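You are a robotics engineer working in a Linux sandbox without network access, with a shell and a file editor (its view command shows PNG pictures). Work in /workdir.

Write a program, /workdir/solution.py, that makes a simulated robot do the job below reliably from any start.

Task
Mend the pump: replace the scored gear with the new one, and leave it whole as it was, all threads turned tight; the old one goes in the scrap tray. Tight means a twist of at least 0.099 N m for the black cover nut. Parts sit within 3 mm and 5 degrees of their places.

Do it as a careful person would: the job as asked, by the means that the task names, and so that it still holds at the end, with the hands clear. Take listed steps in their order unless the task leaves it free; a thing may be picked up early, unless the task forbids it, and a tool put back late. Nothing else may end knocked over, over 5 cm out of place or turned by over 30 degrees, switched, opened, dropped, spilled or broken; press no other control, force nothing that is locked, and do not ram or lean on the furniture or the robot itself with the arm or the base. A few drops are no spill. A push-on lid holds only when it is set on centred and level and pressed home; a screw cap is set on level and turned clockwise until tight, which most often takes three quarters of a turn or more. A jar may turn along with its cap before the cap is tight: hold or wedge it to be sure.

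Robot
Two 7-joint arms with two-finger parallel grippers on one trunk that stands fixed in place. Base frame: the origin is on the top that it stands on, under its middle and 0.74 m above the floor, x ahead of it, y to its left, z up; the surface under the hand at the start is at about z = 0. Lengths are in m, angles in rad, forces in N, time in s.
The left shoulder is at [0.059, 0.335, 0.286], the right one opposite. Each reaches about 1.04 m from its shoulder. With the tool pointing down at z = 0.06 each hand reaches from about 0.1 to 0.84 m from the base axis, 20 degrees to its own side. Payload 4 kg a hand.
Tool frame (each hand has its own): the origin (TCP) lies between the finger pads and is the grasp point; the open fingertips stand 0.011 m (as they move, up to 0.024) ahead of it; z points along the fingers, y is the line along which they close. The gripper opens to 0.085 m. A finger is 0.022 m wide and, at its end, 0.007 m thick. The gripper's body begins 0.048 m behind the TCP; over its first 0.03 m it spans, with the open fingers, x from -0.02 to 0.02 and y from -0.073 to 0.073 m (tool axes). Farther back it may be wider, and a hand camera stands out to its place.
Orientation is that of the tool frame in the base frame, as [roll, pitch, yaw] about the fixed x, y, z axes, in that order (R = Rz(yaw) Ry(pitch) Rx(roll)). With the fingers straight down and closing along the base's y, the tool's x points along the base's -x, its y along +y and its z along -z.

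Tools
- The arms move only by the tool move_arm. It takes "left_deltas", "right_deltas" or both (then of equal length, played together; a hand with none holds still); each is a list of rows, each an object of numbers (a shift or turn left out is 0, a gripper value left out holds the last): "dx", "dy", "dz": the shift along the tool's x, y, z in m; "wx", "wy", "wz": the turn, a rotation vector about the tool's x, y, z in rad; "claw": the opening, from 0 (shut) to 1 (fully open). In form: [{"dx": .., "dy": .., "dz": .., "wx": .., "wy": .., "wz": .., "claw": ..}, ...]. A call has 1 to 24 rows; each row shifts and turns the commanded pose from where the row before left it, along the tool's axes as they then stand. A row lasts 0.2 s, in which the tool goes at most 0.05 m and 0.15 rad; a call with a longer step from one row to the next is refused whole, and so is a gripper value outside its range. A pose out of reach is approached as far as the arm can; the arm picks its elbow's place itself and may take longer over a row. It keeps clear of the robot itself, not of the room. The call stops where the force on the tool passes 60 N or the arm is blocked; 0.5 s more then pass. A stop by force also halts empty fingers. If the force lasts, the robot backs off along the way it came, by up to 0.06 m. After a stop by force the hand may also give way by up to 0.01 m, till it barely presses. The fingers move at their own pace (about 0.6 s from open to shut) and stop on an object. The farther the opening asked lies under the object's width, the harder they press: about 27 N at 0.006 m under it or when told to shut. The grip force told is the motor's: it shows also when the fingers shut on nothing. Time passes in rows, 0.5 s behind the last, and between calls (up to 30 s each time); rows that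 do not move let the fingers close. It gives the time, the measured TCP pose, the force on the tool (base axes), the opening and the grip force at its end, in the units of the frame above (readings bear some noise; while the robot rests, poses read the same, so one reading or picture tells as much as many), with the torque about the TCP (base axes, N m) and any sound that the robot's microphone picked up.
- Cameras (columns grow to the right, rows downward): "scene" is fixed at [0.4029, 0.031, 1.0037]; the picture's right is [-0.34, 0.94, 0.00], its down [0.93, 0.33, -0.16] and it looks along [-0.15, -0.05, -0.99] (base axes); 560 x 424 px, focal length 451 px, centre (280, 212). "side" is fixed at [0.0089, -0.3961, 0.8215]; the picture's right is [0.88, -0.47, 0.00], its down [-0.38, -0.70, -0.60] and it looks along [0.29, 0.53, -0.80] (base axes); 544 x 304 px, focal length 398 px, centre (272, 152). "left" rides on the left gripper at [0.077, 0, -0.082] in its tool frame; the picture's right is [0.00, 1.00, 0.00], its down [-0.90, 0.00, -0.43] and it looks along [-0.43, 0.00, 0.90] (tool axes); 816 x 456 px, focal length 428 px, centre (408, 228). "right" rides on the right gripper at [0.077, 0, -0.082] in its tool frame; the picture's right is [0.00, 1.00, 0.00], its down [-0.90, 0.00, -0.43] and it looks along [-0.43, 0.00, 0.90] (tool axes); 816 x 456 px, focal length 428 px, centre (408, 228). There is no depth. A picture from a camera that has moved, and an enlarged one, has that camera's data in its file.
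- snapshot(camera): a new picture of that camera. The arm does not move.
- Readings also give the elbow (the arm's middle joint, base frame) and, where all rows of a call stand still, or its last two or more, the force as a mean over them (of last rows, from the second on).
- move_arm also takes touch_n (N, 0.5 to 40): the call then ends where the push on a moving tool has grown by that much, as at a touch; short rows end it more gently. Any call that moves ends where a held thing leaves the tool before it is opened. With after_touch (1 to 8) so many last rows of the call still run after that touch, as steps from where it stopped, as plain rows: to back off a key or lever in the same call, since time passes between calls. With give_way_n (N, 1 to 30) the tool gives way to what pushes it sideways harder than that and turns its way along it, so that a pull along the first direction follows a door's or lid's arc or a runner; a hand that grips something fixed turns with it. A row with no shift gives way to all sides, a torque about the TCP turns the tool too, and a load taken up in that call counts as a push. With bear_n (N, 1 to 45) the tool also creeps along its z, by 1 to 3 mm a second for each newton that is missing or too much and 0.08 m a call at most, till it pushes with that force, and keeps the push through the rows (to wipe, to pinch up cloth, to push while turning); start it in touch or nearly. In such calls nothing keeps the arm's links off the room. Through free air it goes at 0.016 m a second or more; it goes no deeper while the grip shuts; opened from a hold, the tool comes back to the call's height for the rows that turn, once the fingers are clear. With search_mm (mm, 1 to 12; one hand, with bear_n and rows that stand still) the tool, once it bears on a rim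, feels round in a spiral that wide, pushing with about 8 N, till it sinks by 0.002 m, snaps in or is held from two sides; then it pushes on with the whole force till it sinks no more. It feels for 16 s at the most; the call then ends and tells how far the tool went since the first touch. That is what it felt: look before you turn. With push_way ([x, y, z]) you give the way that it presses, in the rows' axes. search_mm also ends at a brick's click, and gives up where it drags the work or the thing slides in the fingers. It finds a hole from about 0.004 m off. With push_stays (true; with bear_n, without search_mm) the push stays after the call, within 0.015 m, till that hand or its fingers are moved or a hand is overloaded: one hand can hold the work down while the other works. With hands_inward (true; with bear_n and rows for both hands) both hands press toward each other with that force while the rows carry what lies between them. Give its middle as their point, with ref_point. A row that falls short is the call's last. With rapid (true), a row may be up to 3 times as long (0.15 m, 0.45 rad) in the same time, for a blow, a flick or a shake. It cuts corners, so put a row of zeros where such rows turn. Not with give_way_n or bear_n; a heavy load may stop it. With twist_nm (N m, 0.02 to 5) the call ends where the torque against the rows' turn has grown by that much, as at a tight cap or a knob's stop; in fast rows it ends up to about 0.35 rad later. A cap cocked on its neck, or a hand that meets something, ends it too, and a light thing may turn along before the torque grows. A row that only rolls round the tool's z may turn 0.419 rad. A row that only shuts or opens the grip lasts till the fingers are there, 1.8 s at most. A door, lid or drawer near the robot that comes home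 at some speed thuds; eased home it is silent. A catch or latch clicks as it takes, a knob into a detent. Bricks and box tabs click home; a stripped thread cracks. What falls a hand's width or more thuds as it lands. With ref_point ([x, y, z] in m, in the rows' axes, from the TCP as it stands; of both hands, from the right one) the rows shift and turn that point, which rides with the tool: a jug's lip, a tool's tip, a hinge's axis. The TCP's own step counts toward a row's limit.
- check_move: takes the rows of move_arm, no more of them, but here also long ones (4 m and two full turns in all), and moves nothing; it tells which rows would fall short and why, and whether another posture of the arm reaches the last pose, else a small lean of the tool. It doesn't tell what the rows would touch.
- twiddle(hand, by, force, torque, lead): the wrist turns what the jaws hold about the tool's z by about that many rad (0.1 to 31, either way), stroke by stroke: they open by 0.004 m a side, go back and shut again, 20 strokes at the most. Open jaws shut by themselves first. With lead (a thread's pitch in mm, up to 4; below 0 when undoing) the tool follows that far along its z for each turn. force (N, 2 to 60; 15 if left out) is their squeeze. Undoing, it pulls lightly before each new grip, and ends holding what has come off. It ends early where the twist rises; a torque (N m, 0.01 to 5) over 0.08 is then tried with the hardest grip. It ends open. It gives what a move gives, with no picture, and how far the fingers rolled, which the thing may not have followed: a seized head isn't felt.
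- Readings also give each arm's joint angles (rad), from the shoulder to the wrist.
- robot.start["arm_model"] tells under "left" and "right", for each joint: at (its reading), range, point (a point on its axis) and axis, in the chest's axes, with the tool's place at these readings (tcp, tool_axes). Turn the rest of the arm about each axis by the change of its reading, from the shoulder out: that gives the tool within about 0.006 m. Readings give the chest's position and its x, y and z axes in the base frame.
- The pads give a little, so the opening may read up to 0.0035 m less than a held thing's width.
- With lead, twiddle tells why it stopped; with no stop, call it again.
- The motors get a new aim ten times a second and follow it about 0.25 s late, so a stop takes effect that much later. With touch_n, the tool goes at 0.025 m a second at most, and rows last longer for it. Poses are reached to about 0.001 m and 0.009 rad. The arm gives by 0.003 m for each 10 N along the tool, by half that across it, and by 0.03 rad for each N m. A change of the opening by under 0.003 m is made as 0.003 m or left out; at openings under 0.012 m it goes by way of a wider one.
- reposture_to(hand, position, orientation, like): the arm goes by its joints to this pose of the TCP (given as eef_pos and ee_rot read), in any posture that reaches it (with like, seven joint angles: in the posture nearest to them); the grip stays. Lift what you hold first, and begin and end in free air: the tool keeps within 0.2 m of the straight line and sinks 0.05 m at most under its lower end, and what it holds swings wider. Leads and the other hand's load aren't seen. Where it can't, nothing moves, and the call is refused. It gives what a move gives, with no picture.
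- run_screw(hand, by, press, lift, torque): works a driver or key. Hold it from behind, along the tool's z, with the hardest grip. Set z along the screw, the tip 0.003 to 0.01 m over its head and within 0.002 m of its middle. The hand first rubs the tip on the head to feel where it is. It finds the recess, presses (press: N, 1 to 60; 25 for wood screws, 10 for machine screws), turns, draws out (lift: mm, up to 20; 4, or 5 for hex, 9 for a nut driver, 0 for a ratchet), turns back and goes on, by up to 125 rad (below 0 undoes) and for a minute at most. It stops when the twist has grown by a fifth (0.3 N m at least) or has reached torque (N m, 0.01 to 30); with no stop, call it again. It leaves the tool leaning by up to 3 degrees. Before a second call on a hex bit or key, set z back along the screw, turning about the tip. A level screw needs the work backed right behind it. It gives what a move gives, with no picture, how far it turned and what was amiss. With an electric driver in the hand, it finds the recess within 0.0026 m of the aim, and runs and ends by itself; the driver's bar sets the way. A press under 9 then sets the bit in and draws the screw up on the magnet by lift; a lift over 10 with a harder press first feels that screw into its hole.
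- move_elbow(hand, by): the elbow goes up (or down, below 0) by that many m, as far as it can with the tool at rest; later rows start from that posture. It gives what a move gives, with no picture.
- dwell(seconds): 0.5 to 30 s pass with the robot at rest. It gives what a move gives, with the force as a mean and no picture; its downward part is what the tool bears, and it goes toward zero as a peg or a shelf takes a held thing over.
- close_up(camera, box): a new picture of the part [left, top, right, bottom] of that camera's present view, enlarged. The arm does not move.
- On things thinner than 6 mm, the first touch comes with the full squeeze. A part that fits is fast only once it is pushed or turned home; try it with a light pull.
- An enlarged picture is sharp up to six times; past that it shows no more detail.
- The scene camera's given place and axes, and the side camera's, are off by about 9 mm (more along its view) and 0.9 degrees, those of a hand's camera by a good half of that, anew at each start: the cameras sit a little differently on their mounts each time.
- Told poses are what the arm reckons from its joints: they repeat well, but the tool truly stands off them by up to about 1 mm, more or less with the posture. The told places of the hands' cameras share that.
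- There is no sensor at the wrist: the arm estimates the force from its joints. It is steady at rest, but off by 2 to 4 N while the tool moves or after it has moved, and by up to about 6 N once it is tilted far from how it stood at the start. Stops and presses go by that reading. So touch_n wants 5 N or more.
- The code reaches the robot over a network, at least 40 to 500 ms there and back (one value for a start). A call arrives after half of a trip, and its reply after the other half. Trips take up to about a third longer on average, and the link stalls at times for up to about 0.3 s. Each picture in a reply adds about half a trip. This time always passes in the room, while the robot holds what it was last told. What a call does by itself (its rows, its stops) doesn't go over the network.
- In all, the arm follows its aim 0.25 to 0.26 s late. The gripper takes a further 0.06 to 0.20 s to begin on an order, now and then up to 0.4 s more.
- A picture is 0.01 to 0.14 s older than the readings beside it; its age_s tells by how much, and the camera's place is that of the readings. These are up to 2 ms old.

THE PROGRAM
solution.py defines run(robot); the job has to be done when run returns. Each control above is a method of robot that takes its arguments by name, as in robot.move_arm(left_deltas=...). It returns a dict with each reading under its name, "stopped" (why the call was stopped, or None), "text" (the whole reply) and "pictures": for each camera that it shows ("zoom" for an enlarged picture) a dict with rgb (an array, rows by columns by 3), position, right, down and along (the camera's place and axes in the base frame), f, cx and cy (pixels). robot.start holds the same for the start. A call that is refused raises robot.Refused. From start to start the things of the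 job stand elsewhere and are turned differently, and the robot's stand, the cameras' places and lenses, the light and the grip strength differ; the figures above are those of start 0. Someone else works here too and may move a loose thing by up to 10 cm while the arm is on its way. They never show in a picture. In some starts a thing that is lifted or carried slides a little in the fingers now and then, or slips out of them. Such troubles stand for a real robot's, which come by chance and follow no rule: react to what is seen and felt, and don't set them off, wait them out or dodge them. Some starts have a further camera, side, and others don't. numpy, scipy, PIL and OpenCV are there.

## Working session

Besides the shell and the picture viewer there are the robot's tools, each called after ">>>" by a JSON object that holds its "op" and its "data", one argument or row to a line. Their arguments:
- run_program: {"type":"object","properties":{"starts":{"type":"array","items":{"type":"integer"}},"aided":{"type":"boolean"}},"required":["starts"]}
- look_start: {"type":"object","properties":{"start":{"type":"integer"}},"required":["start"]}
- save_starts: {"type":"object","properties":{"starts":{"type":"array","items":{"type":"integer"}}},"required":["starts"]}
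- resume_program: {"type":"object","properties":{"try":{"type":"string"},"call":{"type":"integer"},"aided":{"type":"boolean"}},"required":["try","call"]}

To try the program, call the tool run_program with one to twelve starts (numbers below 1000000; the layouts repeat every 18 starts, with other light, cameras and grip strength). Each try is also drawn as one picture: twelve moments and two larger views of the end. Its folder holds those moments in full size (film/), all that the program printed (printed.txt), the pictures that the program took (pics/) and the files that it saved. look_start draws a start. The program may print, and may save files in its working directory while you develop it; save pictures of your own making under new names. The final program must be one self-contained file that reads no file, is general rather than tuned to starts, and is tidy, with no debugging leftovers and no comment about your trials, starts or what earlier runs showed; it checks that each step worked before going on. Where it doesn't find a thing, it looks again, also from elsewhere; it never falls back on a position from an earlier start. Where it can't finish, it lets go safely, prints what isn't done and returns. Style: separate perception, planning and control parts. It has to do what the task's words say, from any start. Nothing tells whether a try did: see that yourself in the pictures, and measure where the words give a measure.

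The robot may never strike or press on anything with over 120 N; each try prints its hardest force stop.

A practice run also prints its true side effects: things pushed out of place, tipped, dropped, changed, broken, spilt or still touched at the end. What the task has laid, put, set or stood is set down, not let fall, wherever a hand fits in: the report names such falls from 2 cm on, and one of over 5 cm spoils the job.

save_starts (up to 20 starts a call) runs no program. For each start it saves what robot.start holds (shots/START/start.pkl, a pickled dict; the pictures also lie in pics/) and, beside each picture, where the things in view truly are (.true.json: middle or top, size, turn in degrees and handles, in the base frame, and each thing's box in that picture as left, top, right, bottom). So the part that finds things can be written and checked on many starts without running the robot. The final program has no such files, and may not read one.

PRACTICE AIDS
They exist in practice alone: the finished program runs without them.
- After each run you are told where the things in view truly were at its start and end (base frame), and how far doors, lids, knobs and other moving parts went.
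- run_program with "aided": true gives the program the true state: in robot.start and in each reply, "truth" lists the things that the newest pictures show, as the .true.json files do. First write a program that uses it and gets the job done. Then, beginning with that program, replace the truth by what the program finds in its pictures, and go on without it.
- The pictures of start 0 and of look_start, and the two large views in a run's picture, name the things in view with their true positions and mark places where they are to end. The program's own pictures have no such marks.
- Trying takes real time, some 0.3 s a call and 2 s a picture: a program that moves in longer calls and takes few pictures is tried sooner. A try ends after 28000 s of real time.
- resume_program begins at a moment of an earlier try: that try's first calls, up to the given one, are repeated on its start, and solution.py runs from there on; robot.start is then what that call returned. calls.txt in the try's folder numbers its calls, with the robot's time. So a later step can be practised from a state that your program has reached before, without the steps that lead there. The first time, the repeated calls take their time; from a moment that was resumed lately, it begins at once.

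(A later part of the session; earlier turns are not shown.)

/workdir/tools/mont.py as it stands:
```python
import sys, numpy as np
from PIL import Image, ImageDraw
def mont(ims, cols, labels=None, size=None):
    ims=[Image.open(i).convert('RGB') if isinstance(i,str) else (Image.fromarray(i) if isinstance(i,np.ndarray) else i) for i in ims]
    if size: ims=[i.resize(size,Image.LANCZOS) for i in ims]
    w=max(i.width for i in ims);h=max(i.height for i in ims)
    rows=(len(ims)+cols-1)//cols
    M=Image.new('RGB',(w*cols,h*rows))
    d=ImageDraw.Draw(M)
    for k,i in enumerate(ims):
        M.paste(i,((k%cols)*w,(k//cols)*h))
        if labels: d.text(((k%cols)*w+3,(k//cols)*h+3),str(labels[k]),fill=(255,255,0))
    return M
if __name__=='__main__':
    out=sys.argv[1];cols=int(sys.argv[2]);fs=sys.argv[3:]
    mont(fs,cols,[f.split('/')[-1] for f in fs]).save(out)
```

```bash
cd /workdir && cat src/e_planning.py src/g_job.py
```

```text
# ======================================================================================
# Planning
# ======================================================================================
# A hand's frame lies at the grasp point, with z up its wrist and x toward its camera.

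CARRY_HEIGHT = (PUMP_TOP + 15) * MM
STROKE = 240 * DEG


@dataclass(frozen=True)
class Seat:
    """Where a part is to go: at any of `places` on a host, or on the bare mat if there is none.

    The part slides the last `depth` (m) into a close fit. The wrist should end up twisted by `twist`.
    """
    host: Thing
    places: tuple
    depth: float = 0.0
    twist: float = 0.0


def turns_of(T, period):
    """A pose, turned about its own z by every multiple of an angle."""
    return [T @ pose(turn=yaw * Z) for yaw in np.arange(0, 2 * math.pi - 1e-6, period)]


def along_thread(angle):
    """How a nut moves when it is turned by this angle; anticlockwise undoes it."""
    return upright(angle / (2 * math.pi) * PITCH * MM * Z, angle)


def at_height(T, height):
    return shifted(T, (height - T[2, 3]) * Z)


def hands_on(part, lean=0.0):
    """The poses in which a hand with this lean can shut on a part."""
    grip = part.grip
    if not part.fallen:
        return [part.pose @ upright(grip.tips, yaw) @ grip.leaning(lean) for yaw in grip.yaws]
    x, y, _ = part.pose[:3, 2 if tilt_of(part.pose) < 160 * DEG else 1]
    tips = (*carry(part.pose, grip.tips)[:2], part.shape.lowest(part.pose) + 0.14 * grip.width)
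    return [upright(tips, math.atan2(y, x) + yaw) @ grip.leaning(lean)
            for yaw in grip.yaws if lean * math.cos(yaw) >= 0]


def hand_on_nut(reach, nut, twist):
    """The pose of the hand on a nut's flats that is nearest to this twist of the wrist."""
    return min(hands_on(nut), key=lambda hand: abs(reach.twist(hand) - twist))


def rolled(part, grasp):
    """The pose of a fallen part on the floor once the hand that holds it has rolled it toward upright."""
    lean = min(ROLL_LEANS) if inverse(grasp)[0, 2] > 0 else max(ROLL_LEANS)
    T = part.grip.leaning(lean) @ inverse(grasp)
    return shifted(T, max(-part.shape.lowest(T), 1 * MM) * Z)


def viewpoint(point, yaw, height):
    """A pose of the hand at this height from which its camera sees a point past whatever the hand holds."""
    ahead = 0.077 - (height + 0.082 - point[2]) * math.tan(11 * DEG)
    return upright((*point[:2], height), yaw) @ pose(-ahead * X)


class Reach:
    """What one arm can reach, and the ways there."""

    NEAREST, FARTHEST, MOST_TWIST = 0.255, 0.715, 150 * DEG

    def __init__(self, start, name):
        model = start["arm_model"][name]
        self.shoulder = np.add(model["point"][1], start["chest position"])
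        self.wrist = length(np.subtract(model["tcp"], model["point"][5])) * Z
        self.side = math.copysign(1, self.shoulder[1])

    def bearing(self, hand):
        x, y, _ = carry(hand, self.wrist) - self.shoulder
        return math.atan2(y, x)

    def twist(self, hand):
        """How far the last joint is from the middle of its range when the elbow is up."""
        return wrap(yaw_of(hand) - self.bearing(hand))

    def allows(self, hand):
        """Whether the hand can take a pose, and come down to it from above."""
        return all(self.NEAREST < length(carry(T, self.wrist) - self.shoulder) < self.FARTHEST
                   and abs(self.twist(T)) < self.MOST_TWIST for T in (hand, at_height(hand, CARRY_HEIGHT + 0.055)))

    def untwisted(self, position):
        return upright(position, self.bearing(pose(position)))

    def lookouts(self):
        """Poses from which the camera looks straight down on the whole bench, each well apart from the last."""
        return [pose((x, self.side * y, 0.36), 0.445 * Y) @ pose(turn=math.pi * Z)
                for x, y in ((0.33, 0.0), (0.4, 0.13), (0.27, -0.07), (0.28, 0.11), (0.38, -0.03), (0.33, 0.14))]

    def elbow_up(self, hand):
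        """Joint angles near those with which the arm holds an untwisted hand with its elbow up."""
        return [-self.side * self.bearing(hand), 0.3, 0.0, 1.3, 0.0, 1.5, 0.0]

    def swing(self, hand, elbow):
        """How far the elbow has swung out of the upright plane through shoulder and wrist."""
        return abs(carry(upright((0, 0, 0), -self.bearing(hand)), elbow - self.shoulder)[1])

    def path(self, start, end, pace):
        """Poses along a straight line, at most `pace` apart; the wrist turns the way that its range allows."""
        first, last = (upright(T[:3, 3], yaw_of(T)) for T in (start, end))
        leans = inverse(first) @ start, inverse(last) @ end
        turn = self.twist(end) - self.twist(start) + wrap(self.bearing(end) - self.bearing(start))
        shift = end[:3, 3] - start[:3, 3]
        count = max(1, math.ceil(length(shift) / pace), math.ceil((abs(turn) + apart(*leans)[1]) / 0.14))
        return [upright(start[:3, 3] + share * shift, yaw_of(start) + share * turn) @ blend(*leans, share)
                for share in np.arange(1, count + 1) / count]


class Planner:
    """Chooses arms, grasps and places for the things of a scene."""

    def __init__(self, scene):
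        self.scene = scene

    def is_clear(self, hand, part, host):
        """Whether a hand with open jaws, round a part that sits on this host, touches nothing else."""
        scene = self.scene
        if host is scene.pump:
            x, y, _ = (inverse(upright(hand[:3, 3], yaw_of(hand))) @ host.pose @ in_pump(DRIVE, PUMP_TOP))[:3, 3]
            return part.grip is not GEAR_GRIP or abs(x) > 27 * MM or abs(y) > 50 * MM
        points = carry(hand, hand_points(part.grip.opening))
        if np.any(scene.bench.heights[scene.bench.cells(points)] > np.maximum(points[:, 2], 35 * MM)):
            return False
        return not any(other.shape.contains(carry(inverse(other.pose), points) / MM).any()
                       for other in scene.things if other is not part)

    def best_hand(self, arm, part, host, hands, twist):
        """Of these poses of the hand, the clear one within reach whose twist is nearest to this; or None."""
        hands = sorted(hands, key=lambda hand: abs(arm.reach.twist(hand) - twist))
        return next((hand for hand in hands if arm.reach.allows(hand) and self.is_clear(hand, part, host)), None)

    def goals(self, arm, part, grasp, seat):
        """The poses that would do for a part, in groups: the best group first."""
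        if seat.host:
            places = [seat.host.pose @ place for place in seat.places]
        else:
            room = self.spare_room(part)
            places = [place for place in seat.places if room[self.scene.bench.cells(place[:3, 3])] > 0]
        for place in places:
            if part.fallen:
                yield [T @ rolled(part, grasp) for T in turns_of(place, 20 * DEG) if self.can_roll(arm, part, T)]
            else:
                yield turns_of(place, part.shape.period)

    def can_roll(self, arm, part, place):
        """Whether the hand can lean fully both ways at a place."""
        hands = (place @ part.grip.leaning(lean) for lean in (min(ROLL_LEANS), max(ROLL_LEANS)))
        return all(arm.reach.allows(hand) and self.is_clear(hand, part, None) for hand in hands)

    def goal(self, arm, part, grasp, seat):
        """The pose that an arm best takes a part to when it holds it in this way, or None."""
        for group in self.goals(arm, part, grasp, seat):
            hand = self.best_hand(arm, part, seat.host, [goal @ grasp for goal in group], seat.twist)
            if hand is not None:
                return hand @ inverse(grasp)
        return None

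    def grasp(self, arms, part, seat=None, twist=0.0):
        """The first of these arms that can take a part and bring it to its seat, and its hand's pose on the part."""
        for lean, arm in itertools.product(part.grip.leans, arms):
            hand = self.best_hand(arm, part, part.host, hands_on(part, lean), twist)
            if hand is not None and (not seat or self.goal(arm, part, inverse(part.pose) @ hand, seat) is not None):
                return arm, hand
        raise Setback(f"no hand gets at both the {part.name} and its place")

    def spare_room(self, part):
        """For every cell of the bench: how much more bare mat there is than a part and the fingers need."""
        scene = self.scene
        obstacles = [other.corners(0) for other in scene.parts if other is not part and other.host is None]
        if part is not scene.cover and scene.cover.host is scene.pump:
            obstacles += [carry(T, scene.cover.outline(0)) for T in self.parking_seat(scene.cover).places[:1]]
        outline = carry(upright((0, 0, 0), yaw_of(scene.pump.pose)), part.outline(0))
        return scene.bench.room(outline, obstacles) - (6 * MM if part is scene.cover else 20 * MM)

    def parking_seat(self, part):
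        """Places on the bare mat: those that are near the pump and have plenty of room first."""
        pump, places, room = self.scene.pump.pose, self.scene.bench.places, self.spare_room(part)
        plenty = 9 * MM if part is self.scene.cover else 30 * MM if part.fallen else 16 * MM
        distance = np.linalg.norm(places[..., :2] - pump[:2, 3], axis=2)
        score = np.where((room > 3 * MM) & (places[..., 0] > 0.2), 1 + 6 * np.minimum(room, plenty) - distance, 0)
        return Seat(None, tuple(upright(places[cell], yaw_of(pump)) for cell in peaks(score, places, 0.03, 40)))

    def tray_seat(self):
        places = sorted(grid((0.025, 0.04), 0.025), key=length)
        return Seat(self.scene.tray, tuple(pose((*place, TRAY_FLOOR * MM)) for place in places))

    def gear_seat(self):
        """The idler's pocket, with the teeth turned so as to fit between those of the drive gear."""
        place = in_pump(IDLER, POCKET_FLOOR) @ pose(turn=(TOOTH / 2 - yaw_of(self.scene.drive.place)) * Z)
        return Seat(self.scene.pump, (place,), (BODY_TOP - POCKET_FLOOR) * MM)

    def cover_seat(self):
        return Seat(self.scene.pump, (in_pump((0, 0), BODY_TOP),), (PUMP_TOP - BODY_TOP) * MM)

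    def nut_seat(self, stud):
        return Seat(self.scene.pump, (in_pump(stud, THREAD_TOP),), (STUD_TOP - THREAD_TOP) * MM, STROKE / 2)


# ======================================================================================
# The job
# ======================================================================================

TIGHT = 0.099


class Job:
    """The steps of the repair. Each starts from what the scene holds, so it can be taken up again."""

    def __init__(self, robot):
        self.scene = Scene()
        self.planner = Planner(self.scene)
        self.hands = Hands(robot, self.scene, self.planner)

    def steps(self):
        def for_each_nut(words, action):
            return [(words.format(nut.name), functools.partial(action, nut, stud))
                    for nut, stud in zip(self.scene.nuts, STUDS)]

        return [("looking over the bench", self.prepare),
                *for_each_nut("taking off the {}", self.take_off_nut),
                ("taking off the cover", self.take_off_cover),
                ("scrapping the scored gear", self.scrap_old_gear),
                ("fitting the new gear", self.fit_new_gear),
                ("putting the cover back", self.put_on_cover),
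                *for_each_nut("putting the {} back", self.put_on_nut),
                *for_each_nut("tightening the {}", self.tighten),
                ("checking the work", self.check_work)]

    def attempt(self, step):
        """Does a step, and takes it up again after each setback."""
        setback = None
        for count in range(ATTEMPTS):
            try:
                if setback:
                    self.hands.recover(setback, afresh=count % 3 == 0)
                return step()
            except Setback as why:
                print(f"Setback: {why}.")
                setback = why
        raise Trouble(setback)

    def prepare(self):
        self.hands.get_ready()
        self.hands.search(self.scene.pump, self.scene.tray, self.scene.new_gear)

    def take_off_nut(self, nut, stud):
        if nut.host is self.scene.pump:
            self.unscrew(nut, stud)
        self.hands.deliver(nut, self.planner.parking_seat(nut))

    def take_off_cover(self):
        self.hands.deliver(self.scene.cover, self.planner.parking_seat(self.scene.cover))

    def scrap_old_gear(self):
        self.hands.deliver(self.scene.old_gear, self.planner.tray_seat())

    def fit_new_gear(self):
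        """Takes the new gear, sees how the drive gear's teeth stand, and lowers it between them."""
        hands, drive, gear = self.hands, self.scene.drive, self.scene.new_gear
        hands.take(gear, self.planner.gear_seat())
        arm, hand = hands.arm, hands.goal(self.planner.gear_seat()) @ inverse(gear.place)
        arm.travel(viewpoint(carry(drive.pose, drive.shape.face * MM * Z), yaw_of(hand), CARRY_HEIGHT + arm.lowest()))
        self.scene.confirm(arm.camera, self.scene.pump)
        if not self.scene.look_at(arm.camera, drive):
            raise Setback("the drive gear's teeth can't be made out")
        hands.deliver(gear, self.planner.gear_seat())

    def put_on_cover(self):
        self.hands.deliver(self.scene.cover, self.planner.cover_seat())

    def put_on_nut(self, nut, stud):
        """Sets a nut on its stud and runs it down, with a light grip, to just short of the cover."""
        hands, seat = self.hands, self.planner.nut_seat(stud)
        if nut.host is self.scene.pump:
            hands.reach_for(nut, twist=STROKE / 2)
        else:
            hands.take(nut, seat)
            goal = hands.set_down(seat)
            hands.arm.load = None
            nut.put(goal, self.scene.pump)
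            self.stroke(nut, -STROKE)
        for _ in range(16):
            squaring = self.regrip(nut, stud, STROKE / 2)
            left = (nut.place[2, 3] / MM - COVER_TOP) / PITCH * 2 * math.pi - 0.6
            if left < 0.3:
                return
            hands.arm.shut(nut, 12 * MM, squaring)
            self.stroke(nut, -min(left, STROKE))
        raise Trouble(f"the {nut.name} does not go down its thread")

    def tighten(self, nut, stud):
        """Turns a nut until it sits on the cover and no longer yields to a twist well over the one asked for."""
        if nut.host is not self.scene.pump:
            self.put_on_nut(nut, stud)
        self.hands.reach_for(nut, twist=30 * DEG)
        arm = self.hands.arm
        firm = float(np.clip(0.0058 * arm.strength, 1.1 * TIGHT, 1.6 * TIGHT))
        squaring = self.regrip(nut, stud, 30 * DEG)
        for torque in (firm,) * 8 + (1.1 * TIGHT,) * 3:
            arm.run(squaring)
            before = yaw_of(nut.pose)
            held = arm.twiddle(2.0, torque)
            if held:
                nut.place[2, 3] = COVER_TOP * MM
            nut.put(upright(nut.pose[:3, 3], yaw_of(arm.pose)), self.scene.pump)
            squaring = self.regrip(nut, stud, 30 * DEG)
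            turned = abs(wrap(yaw_of(nut.pose) - before, FLAT))
            if held and turned < 4 * DEG and nut.place[2, 3] < (COVER_TOP + 2.5) * MM:
                return print(f"The {nut.name} is tight: it stands firm against {torque:.3f} N m.")
        raise Trouble(f"the {nut.name} does not get tight")

    def check_work(self):
        """Sees from above that the cover and the nuts are on the pump and the scored gear is in the tray."""
        scene = self.scene
        self.hands.search(scene.pump, scene.tray)
        scene.confirm(self.hands.arm.camera, scene.cover, *scene.nuts, scene.old_gear)
        for part in (scene.new_gear, scene.cover, *scene.nuts):
            if part.host is not scene.pump:
                raise Trouble(f"the {part.name} is not on the pump")
        if scene.old_gear.host is not scene.tray:
            self.scrap_old_gear()

    def unscrew(self, nut, stud):
        """Turns a nut off its stud, stroke by stroke; it ends holding it."""
        self.hands.reach_for(nut, twist=-STROKE / 2)
        arm = self.hands.arm
        for count in range(16):
            arm.shut(nut, first=self.regrip(nut, stud, -STROKE / 2))
            if count == 0:
                self.stroke(nut, FLAT / 2)
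                if arm.opening > nut.grip.width + 0.8 * MM:
                    raise Setback(f"the jaws slip round the {nut.name}")
            self.stroke(nut, STROKE - (FLAT / 2 if count == 0 else 0))
            if nut.place[2, 3] > (THREAD_TOP + 0.3) * MM:
                held = inverse(arm.pose) @ nut.pose
                if not arm.slide(7 * MM, 8, pace=2 * MM):
                    nut.place[2, 3] = THREAD_TOP * MM
                    self.hands.take_hold(nut)
                    nut.place = held
                    return
        raise Trouble(f"the {nut.name} does not come off")

    def stroke(self, nut, angle):
        arm = self.hands.arm
        arm.run(arm.screw(nut, angle), rapid=True)
        nut.put(nut.pose @ along_thread(angle), self.scene.pump)

    def regrip(self, nut, stud, twist):
        """Opens the jaws, winds the wrist to about this twist and looks; gives the steps that square them to the nut."""
        arm = self.hands.arm
        arm.wind_to(hand_on_nut(arm.reach, nut, twist), nut.grip.opening)
        self.scene.look_at_nut(arm.camera, nut, stud)
        return arm.way_to(hand_on_nut(arm.reach, nut, arm.reach.twist(arm.aim)))

    def withdraw(self):
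        """Lays down what is still held, and takes the hand out of the way."""
        hands = self.hands
        hands.recover(None, afresh=False)
        if hands.arm.load:
            hands.lay_down()
        hands.arm.travel(hands.arm.rest)


def run(robot):
    job = Job(robot)
    steps = job.steps()
    try:
        while steps:
            job.attempt(steps[0][1])
            steps.pop(0)
        print("The pump is mended.")
    except Trouble as why:
        print(f"Stopped: {why}. Not done: {', '.join(name for name, _ in steps)}.")
    try:
        job.attempt(job.withdraw)
    except Trouble as why:
        print(f"The hands are not clear: {why}.")
```

```bash
cd /workdir && cat src/f_control.py
```

```text
# ======================================================================================
# Control
# ======================================================================================

WIDEST = 0.085
ROLL_STEP = 0.24
FLIP = pose(turn=math.pi * X)


class Arm:
    """One arm with its hand and camera.

    The robot takes steps from the pose that it was last told, so that pose is tracked as `aim`.
    """

    def __init__(self, robot, name):
        self.robot, self.name = robot, name
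        self.reach = Reach(robot.start, name)
        self.load, self.strength = None, 0.0
        self.read(robot.start)
        self.aim = self.pose
        self.camera = Camera(self, robot.start["pictures"][name])
        self.rest = self.reach.untwisted((0.42, self.reach.side * max(0.4, abs(self.pose[1, 3])), 0.44))

    def read(self, reply):
        position, angles, self.opening, self.squeeze, elbow = (
            reply[f"{self.name}_{key}"] for key in ("eef_pos", "ee_rot", "width", "finger_force", "elbow"))
        self.pose = pose(position, Rotation.from_euler("xyz", angles).as_rotvec()) @ FLIP
        self.elbow = np.array(elbow)

    def call(self, control, **arguments):
        try:
            reply = getattr(self.robot, control)(**arguments)
        except self.robot.Refused as why:
            self.aim = self.pose
            raise Setback(f"the robot refused {control}: {why}") from why
        self.read(reply)
        return reply

    def play(self, steps, **options):
        """Runs through steps, each a pose of the hand or an opening of the jaws; tells why it stopped early."""
        stopped = None
        while steps and not stopped:
            rows = []
            for step in steps[:24]:
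                if np.ndim(step):
                    move = FLIP @ inverse(self.aim) @ step @ FLIP
                    values = map(float, (*move[:3, 3], *turn_of(move)))
                    rows.append(dict(zip(("dx", "dy", "dz", "wx", "wy", "wz"), values)))
                    self.aim = step
                else:
                    rows.append({"claw": float(step / WIDEST)})
            stopped = self.call("move_arm", **{f"{self.name}_deltas": rows}, **options)["stopped"]
            steps = steps[24:]
        if stopped:
            self.aim = self.pose
        if self.load and (self.opening < self.load.grip.width - 4 * MM or "left the tool" in (stopped or "")):
            part, self.load = self.load, None
            raise Slip(part)
        return stopped

    def run(self, steps, **options):
        """Runs through steps that nothing should stop."""
        stopped = self.play(steps, **options)
        if stopped:
            raise Setback(f"the {self.name} arm {stopped}")

    def way_to(self, target, pace=0.04):
        """Steps to a pose, which make up for most of what the hand is now off its aim."""
        self.aim = blend(self.aim, self.pose, 0.6)
        return self.reach.path(self.aim, target, pace)

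    def go(self, target, pace=0.04):
        self.run(self.way_to(target, pace) + [target])
        distance, angle = apart(self.pose, target)
        if distance > 6 * MM or angle > 0.06:
            self.aim = self.pose
            raise Setback(f"the {self.name} hand did not get where it was sent")

    def feel(self, target, force, pace=5 * MM):
        """Goes toward a pose until it meets this force; tells whether it did."""
        return bool(self.play(self.way_to(target, pace), touch_n=force))

    def slide(self, rise, force, pace=5 * MM):
        """Goes straight up or down until it meets this force; tells whether it did."""
        return bool(self.play(self.reach.path(self.aim, shifted(self.aim, rise * Z), pace), touch_n=force))

    def set_jaws(self, opening):
        self.run([opening])

    def lowest(self):
        """How far the fingertips or the load reach below the grasp point."""
        hanging = -carry(self.load.place, self.load.outline(0))[:, 2].min() if self.load else 0
        return max(hanging, 0.025)

    def rise(self):
        """Goes straight up to where it clears everything on the bench."""
        height = CARRY_HEIGHT + self.lowest()
        if self.pose[2, 3] < height - 5 * MM:
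            self.run(self.reach.path(self.aim, at_height(self.aim, height), 0.025))

    def travel(self, target):
        """Goes over everything on the bench to a pose, or to above it if it is low."""
        self.rise()
        self.go(at_height(target, max(target[2, 3], CARRY_HEIGHT + self.lowest())))
        self.lift_elbow()

    def lift_elbow(self):
        if self.reach.swing(self.pose, self.elbow) > 0.1 and abs(self.reach.twist(self.pose)) < 2.2:
            with contextlib.suppress(Setback):
                self.call("move_elbow", hand=self.name, by=0.3)

    def unwind(self):
        """Goes to the rest pose and takes the posture that all later moves assume."""
        raised = upright((0.4, self.pose[1, 3], 0.42), yaw_of(self.pose))
        self.run([blend(self.aim, raised, share) for share in np.linspace(0.125, 1, 8)])
        angles = Rotation.from_matrix((self.rest @ FLIP)[:3, :3]).as_euler("xyz")
        self.call("reposture_to", hand=self.name, position=self.rest[:3, 3].tolist(), orientation=angles.tolist(),
                  like=self.reach.elbow_up(self.rest))
        self.aim = self.pose
        self.lift_elbow()

    def shut(self, part, opening=0.0, first=()):
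        """Shuts the jaws on a part that they stand round, after some last steps."""
        self.run([*first, opening])
        if abs(self.opening - part.grip.width) > 2.5 * MM:
            raise Setback(f"the jaws did not close on the {part.name}")
        if opening == 0:
            self.strength = self.squeeze

    def screw(self, nut, angle):
        """Steps that turn the hand about a nut, following its thread."""
        count = math.ceil(abs(angle) / ROLL_STEP)
        axis = inverse(self.pose) @ nut.pose
        return [self.aim @ axis @ along_thread(share * angle) @ inverse(axis) for share in np.arange(1, count + 1) / count]

    def wind_to(self, hand, opening):
        """Opens the jaws and rolls the wrist round what they stand over, to this pose."""
        self.aim = blend(self.aim, self.pose, 0.6)
        turn = self.reach.twist(hand) - self.reach.twist(self.aim)
        count = max(1, math.ceil(abs(turn) / ROLL_STEP))
        unturned = hand @ pose(turn=-turn * Z)
        steps = [blend(self.aim, unturned, k / count) @ pose(turn=turn * k / count * Z) for k in range(1, count + 1)]
        self.run([opening, *steps, hand], rapid=True)

    def twiddle(self, angle, torque):
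        """Turns a nut clockwise by about this angle; tells whether it met this torque. It ends open."""
        stopped = self.call("twiddle", hand=self.name, by=angle, lead=PITCH, torque=torque)["stopped"]
        self.aim = self.pose
        return "torque asked for" in (stopped or "")


class Hands:
    """Picks parts up and puts them in place with either arm, looking before and after each move that matters."""

    def __init__(self, robot, scene, planner):
        self.scene, self.planner = scene, planner
        self.arms = [Arm(robot, "left"), Arm(robot, "right")]

    def use(self, arm):
        """Makes this the arm at work; the other one rests."""
        if arm is not self.arm:
            self.arm.travel(self.arm.rest)
            self.arm = arm

    def get_ready(self):
        for self.arm in self.arms:
            self.arm.unwind()
        for arm in reversed(self.arms):
            self.use(arm)
            self.calibrate(arm)

    def calibrate(self, arm):
        for x, y in ((0.34, 0.08), (0.3, 0.0), (0.38, 0.14)):
            arm.travel(arm.reach.untwisted((x, arm.reach.side * y, 0.3)))
            arm.set_jaws(WIDEST)
            arm.camera.find_pads()
            pictures = [arm.camera.view_pads((side,)) for side in (0, 1)]
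            arm.set_jaws(NUT_GRIP.opening)
            if arm.camera.fit_mount(pictures + [arm.camera.view_pads((0, 1))]):
                return
        raise Trouble(f"the {arm.name} camera does not show the finger pads")

    def search(self, *things):
        """Looks for things from high above, from one place after another, and maps the bench."""
        arm, scene = self.arm, self.scene
        searches, views = [Search(scene, thing) for thing in things], []
        arm.rise()
        arm.set_jaws(WIDEST)
        for lookout in arm.reach.lookouts():
            arm.travel(lookout)
            views.append(arm.camera.view())
            searches = [search for search in searches if not search.finds(arm.camera, views[-1])]
            if not searches:
                arm.set_jaws(NUT_GRIP.opening)
                for view in (*views, arm.camera.view()):
                    scene.bench.survey(view, [thing.corners(8 * MM) for thing in scene.things])
                return
        raise Trouble(f"the {searches[0].thing.name} is nowhere to be seen")

    def reach_for(self, part, seat=None, twist=0.0):
        """Brings open jaws round a part; gives the pose for the hand to shut in."""
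        arm, hand = self.planner.grasp(sorted(self.arms, key=lambda arm: arm is not self.arm), part, seat, twist)
        self.use(arm)
        arm.rise()
        arm.set_jaws(part.grip.opening)
        arm.travel(hand)
        self.scene.confirm(arm.camera, part.host, part)
        _, hand = self.planner.grasp([arm], part, seat, twist)
        if apart(arm.pose, hand)[1] > 20 * DEG:
            arm.travel(hand)
        grasp = inverse(part.pose) @ hand
        top = max(part.corners(0)[:, 2].max(), STUD_TOP * MM if part.host is self.scene.pump else 0)
        arm.go(at_height(hand, top + 0.031), pace=0.02)
        self.scene.confirm(arm.camera, part)
        if arm.feel(part.pose @ grasp, 8):
            raise Setback(f"the fingers met something on their way to the {part.name}")
        return part.pose @ grasp

    def pick_up(self, part, seat):
        """Takes a part, unless it is held already, and draws it clear of the pump if it is in or on it."""
        if self.arm.load is not part:
            hand = self.reach_for(part, seat)
            self.arm.shut(part, first=self.arm.way_to(hand))
            self.take_hold(part)
            if part.pose[2, 3] > TRAY_RIM * MM and self.arm.slide((PUMP_TOP + 3) * MM - part.pose[2, 3], 25):
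                self.let_go(*part.former)
                raise Setback(f"the {part.name} does not come out")

    def take(self, part, seat):
        """Picks a part up; one that has fallen over is first rolled back onto its foot."""
        for _ in range(ATTEMPTS):
            if not part.fallen:
                return self.pick_up(part, seat)
            self.pick_up(part, self.planner.parking_seat(part))
            self.lay_down()
            self.search(part)
        raise Trouble(f"the {part.name} can't be stood up")

    def take_hold(self, part):
        part.former = part.pose, part.host
        self.scene.move(part, part.pose, self.arm)
        self.arm.load = part

    def goal(self, seat):
        """The pose that the held part is to take on its seat."""
        part = self.arm.load
        goal = self.planner.goal(self.arm, part, inverse(part.place), seat)
        if goal is None:
            raise Setback(f"there is no place within reach for the {part.name}")
        return goal

    def hover(self, seat):
        """Carries the held part to above its seat and sees that this is there and free; gives the part's goal."""
        arm, part, scene = self.arm, self.arm.load, self.scene
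        goal = self.goal(seat)
        for _ in range(ATTEMPTS):
            arm.travel(goal @ inverse(part.place))
            if seat.host:
                scene.look_at_load(arm)
                scene.confirm(arm.camera, seat.host)
            else:
                scene.bench.update(arm.camera.view())
            last, goal = goal, self.goal(seat)
            if apart(last, goal)[0] < 8 * MM and apart(last, goal)[1] < 45 * DEG:
                return goal
        raise Setback(f"no place stays free for the {part.name}")

    def set_down(self, seat):
        """Lowers the held part until it rests on its seat; gives its pose there."""
        arm, part = self.arm, self.arm.load
        goal = self.hover(seat)
        mouth = shifted(goal, seat.depth * Z)
        arm.go(shifted(mouth, (16 if seat.host else 22) * MM * Z) @ inverse(part.place), pace=0.015)
        self.scene.look_at_load(arm)
        met = False
        if seat.depth:
            self.line_up(mouth)
        else:
            met = arm.feel(shifted(goal, 4 * MM * Z) @ inverse(part.place), 8)
        for height, pace in ((4 * MM, 3 * MM), (-2.5 * MM, 1.5 * MM)):
            drop = part.pose[2, 3] - goal[2, 3] - height
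            met = met or (drop > 1 * MM and arm.slide(-drop, 7, pace))
        if part.pose[2, 3] - goal[2, 3] > 2 * MM:
            raise Setback(f"the {part.name} stopped short of its place")
        return goal

    def line_up(self, mouth):
        """Brings the held part down to just above a pose, in short steps that each put its miss right."""
        arm, part = self.arm, self.arm.load
        for gap in (10, 7, 5, 4, 3, 2.5, 2):
            arm.go(shifted(mouth, gap * MM * Z) @ inverse(part.place))
            miss = inverse(mouth) @ part.pose
            if gap <= 5 and length(miss[:2, 3]) < 0.35 * MM and length(turn_of(miss)) < 0.012:
                return

    def let_go(self, resting, host):
        part, self.arm.load = self.arm.load, None
        self.scene.move(part, resting, host)
        self.arm.set_jaws(part.grip.opening)
        self.arm.rise()

    def lay_down(self):
        """Lays the held part on the mat by touch, however it sits in the fingers."""
        arm, part = self.arm, self.arm.load
        goal = self.hover(self.planner.parking_seat(part))
        arm.go(shifted(goal, 22 * MM * Z) @ inverse(part.place), pace=0.015)
        arm.slide(-24 * MM, 7, 2 * MM)
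        self.let_go(goal, None)

    def deliver(self, part, seat):
        """Takes a part to its seat, lets go of it and sees that it is there."""
        self.take(part, seat)
        self.let_go(self.set_down(seat), seat.host)
        self.scene.confirm(self.arm.camera, part.host, part)

    def recover(self, setback, afresh):
        """Gets the hand clear after a setback and finds what is missing. To begin afresh, it lays its load down."""
        arm, scene = self.arm, self.scene
        if isinstance(setback, Slip):
            scene.move(setback.part, *setback.part.former)
        if not arm.load and arm.squeeze > 5:
            arm.set_jaws(np.clip(arm.opening + 8 * MM, NUT_GRIP.opening, WIDEST))
        arm.rise()
        lost = [setback.thing] if isinstance(setback, Missing) else [scene.pump, scene.tray] if afresh else []
        if lost and arm.load:
            lost.append(arm.load)
            self.lay_down()
        if lost:
            self.search(*lost)
```

```bash
cd /workdir && cat tools/dev.py tools/fits.py tools/rep.py && ls runs | tail -30 && ls runs/019_start34 && ls runs/019_start34/pics | head -12 && ls shots | head -40
```

```text
import sys,glob,pickle,os,time
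sys.path.insert(0,'/workdir/tools')
for f in sorted(glob.glob('/workdir/src/[a-%s]_*.py'%os.environ.get('UPTO','z'))): exec(compile(open(f).read(),f,'exec'))
from rect import load,rect,save
np.set_printoptions(precision=3,suppress=True,linewidth=200)
FL=pose(turn=X*math.pi)
def handof(d):
    T=np.eye(4);T[:3,:3]=d['R'];T[:3,3]=d['p'];return T@FL
MOUNTS={k:FL@v for k,v in pickle.load(open('/workdir/view/mounts.pkl','rb')).items()}
def oldview(n):
    d=load(n);m=MOUNTS[n[9:].split('/')[0]+d['hand'][0]];H=handof(d);v=View(d,H@m)
    for b in finger_boxes(d['w']): v.hide(carry(inverse(m),b))
    return v,H
def overlay(view,items,scale=1,gamma=0.7,crop=None):
    """items: (shape, pose in base)"""
    im=cv2.resize((255*(view.rgb/255)**gamma).astype('u1'),None,fx=scale,fy=scale,interpolation=cv2.INTER_CUBIC)
    im[cv2.resize(view.clear,None,fx=scale,fy=scale,interpolation=cv2.INTER_NEAREST)==0,2]//=2
    allp=[]
    for shape,T in items:
        T=inverse(view.camera)@T;p,t=sighted(shape,view,T)
        if not len(p): continue
        px,n=view.lines(T,p,t);o,s=view.nearest_edges(px,n,3);allp.append(px)
        for q,a,b in zip((px+.5)*scale-.5,o,s):
            cv2.circle(im,tuple(np.round(q*16).astype(int)),int(16*0.8),(0,255,0) if abs(a)<1 and b>.3 else (255,0,0),-1,cv2.LINE_AA,4)
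    if crop and allp:
        c=np.concatenate(allp);c=(c.min(0)+c.max(0))/2*scale;w,h=crop
        x=int(np.clip(c[0]-w/2,0,max(0,im.shape[1]-w)));y=int(np.clip(c[1]-h/2,0,max(0,im.shape[0]-h)));im=im[y:y+h,x:x+w]
    return im
def fmt(T): return '(%.1f %.1f %.1f) yaw %.1f tilt %.1f'%(*(T[:3,3]*1e3),yaw_of(T)/DEG,tilt_of(T)/DEG)
from dev import *
from mont import mont
from PIL import Image
def pics(run): return [f for f in sorted(glob.glob(f'/workdir/runs/{run}/pics/*.png')) if not os.path.basename(f).startswith('000')]
def fits(run): return pickle.load(open(f'/workdir/runs/{run}/fits.pkl','rb'))
def viewof(run,f):
    rgb=np.array(Image.open(pics(run)[f['n']-1]).convert('RGB'))
    v=View(dict(rgb=rgb,f=f['f'],cx=f['centre'][0]+.5,cy=f['centre'][1]+.5),f['camera'])
    for h in f['hidden']: cv2.fillConvexPoly(v.clear,h,0)
    return v
def show(items,out='view/o.png',cols=2,size=None,crop=None,scale=1):
    ims=[]
    for run,n in items:
        F=[f for f in fits(run) if f['n']==n];v=viewof(run,F[0])
        ims.append(overlay(v,[(eval(f['key']),f['T']) for f in F],crop=crop,scale=scale))
    mont(ims,cols,[f'{r} {n}' for r,n in items],size).save('/workdir/'+out)
"""rep.py RUNPREFIX : setbacks, slides and jumps per start"""
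import sys,glob,pickle,re,numpy as np
for d in sorted(glob.glob(f'/workdir/runs/{sys.argv[1]}_start*'),key=lambda d:int(d.split('start')[-1])):
    out=[];step=''
    for l in open(d+'/log.txt'):
        if ' STEP ' in l: step=l.split()[3]
        if 'SETBACK' in l or 'REFUSED' in l or 'Error' in l: out.append(f'[{step}] '+l.strip()[:100].replace('SETBACK ',''))
    sl=[]
    for f in pickle.load(open(d+'/fits.pkl','rb')):
        if f['load'] and f['spans'][2]>0 and f['s']>.4:
            E=f['frame']@f['within'];m=(f['T'][:3,3]-E[:3,3])*1e3
            if np.abs(m).max()>1.5: sl.append(f"#{f['n']}{f['key'][:3]}{np.round(m,1)}")
    print(d.split('/')[-1],'|'.join(out),' '.join(sl))
013_start2
013_start4
013_start5
013_start6
013_start7
013_start8
013_start9
014_start1
014_start4
014_start7
015_start1
016_start1
017_start19
017_start20
017_start22
017_start25
018_start19
018_start21
018_start23
018_start26
019_start27
019_start28
019_start29
019_start30
019_start31
019_start32
019_start33
019_start34
019_start35
019_start36
calls.txt
film
film.png
fits.pkl
log.txt
pics
printed.txt
solution.py
state0.pkl
state1.pkl
state10.pkl
state11.pkl
state12.pkl
state13.pkl
state14.pkl
state2.pkl
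state3.pkl
state4.pkl
state5.pkl
state6.pkl
state7.pkl
state8.pkl
state9.pkl
stateS234.pkl
stateS253.pkl
000_left.json
000_left.png
000_right.json
000_right.png
000_scene.json
000_scene.png
000_side.json
000_side.png
009_right.json
009_right.png
010_zoom.json
010_zoom.png
0
1
10
11
12
13
14
15
16
17
2
3
4
5
6
7
8
9
```

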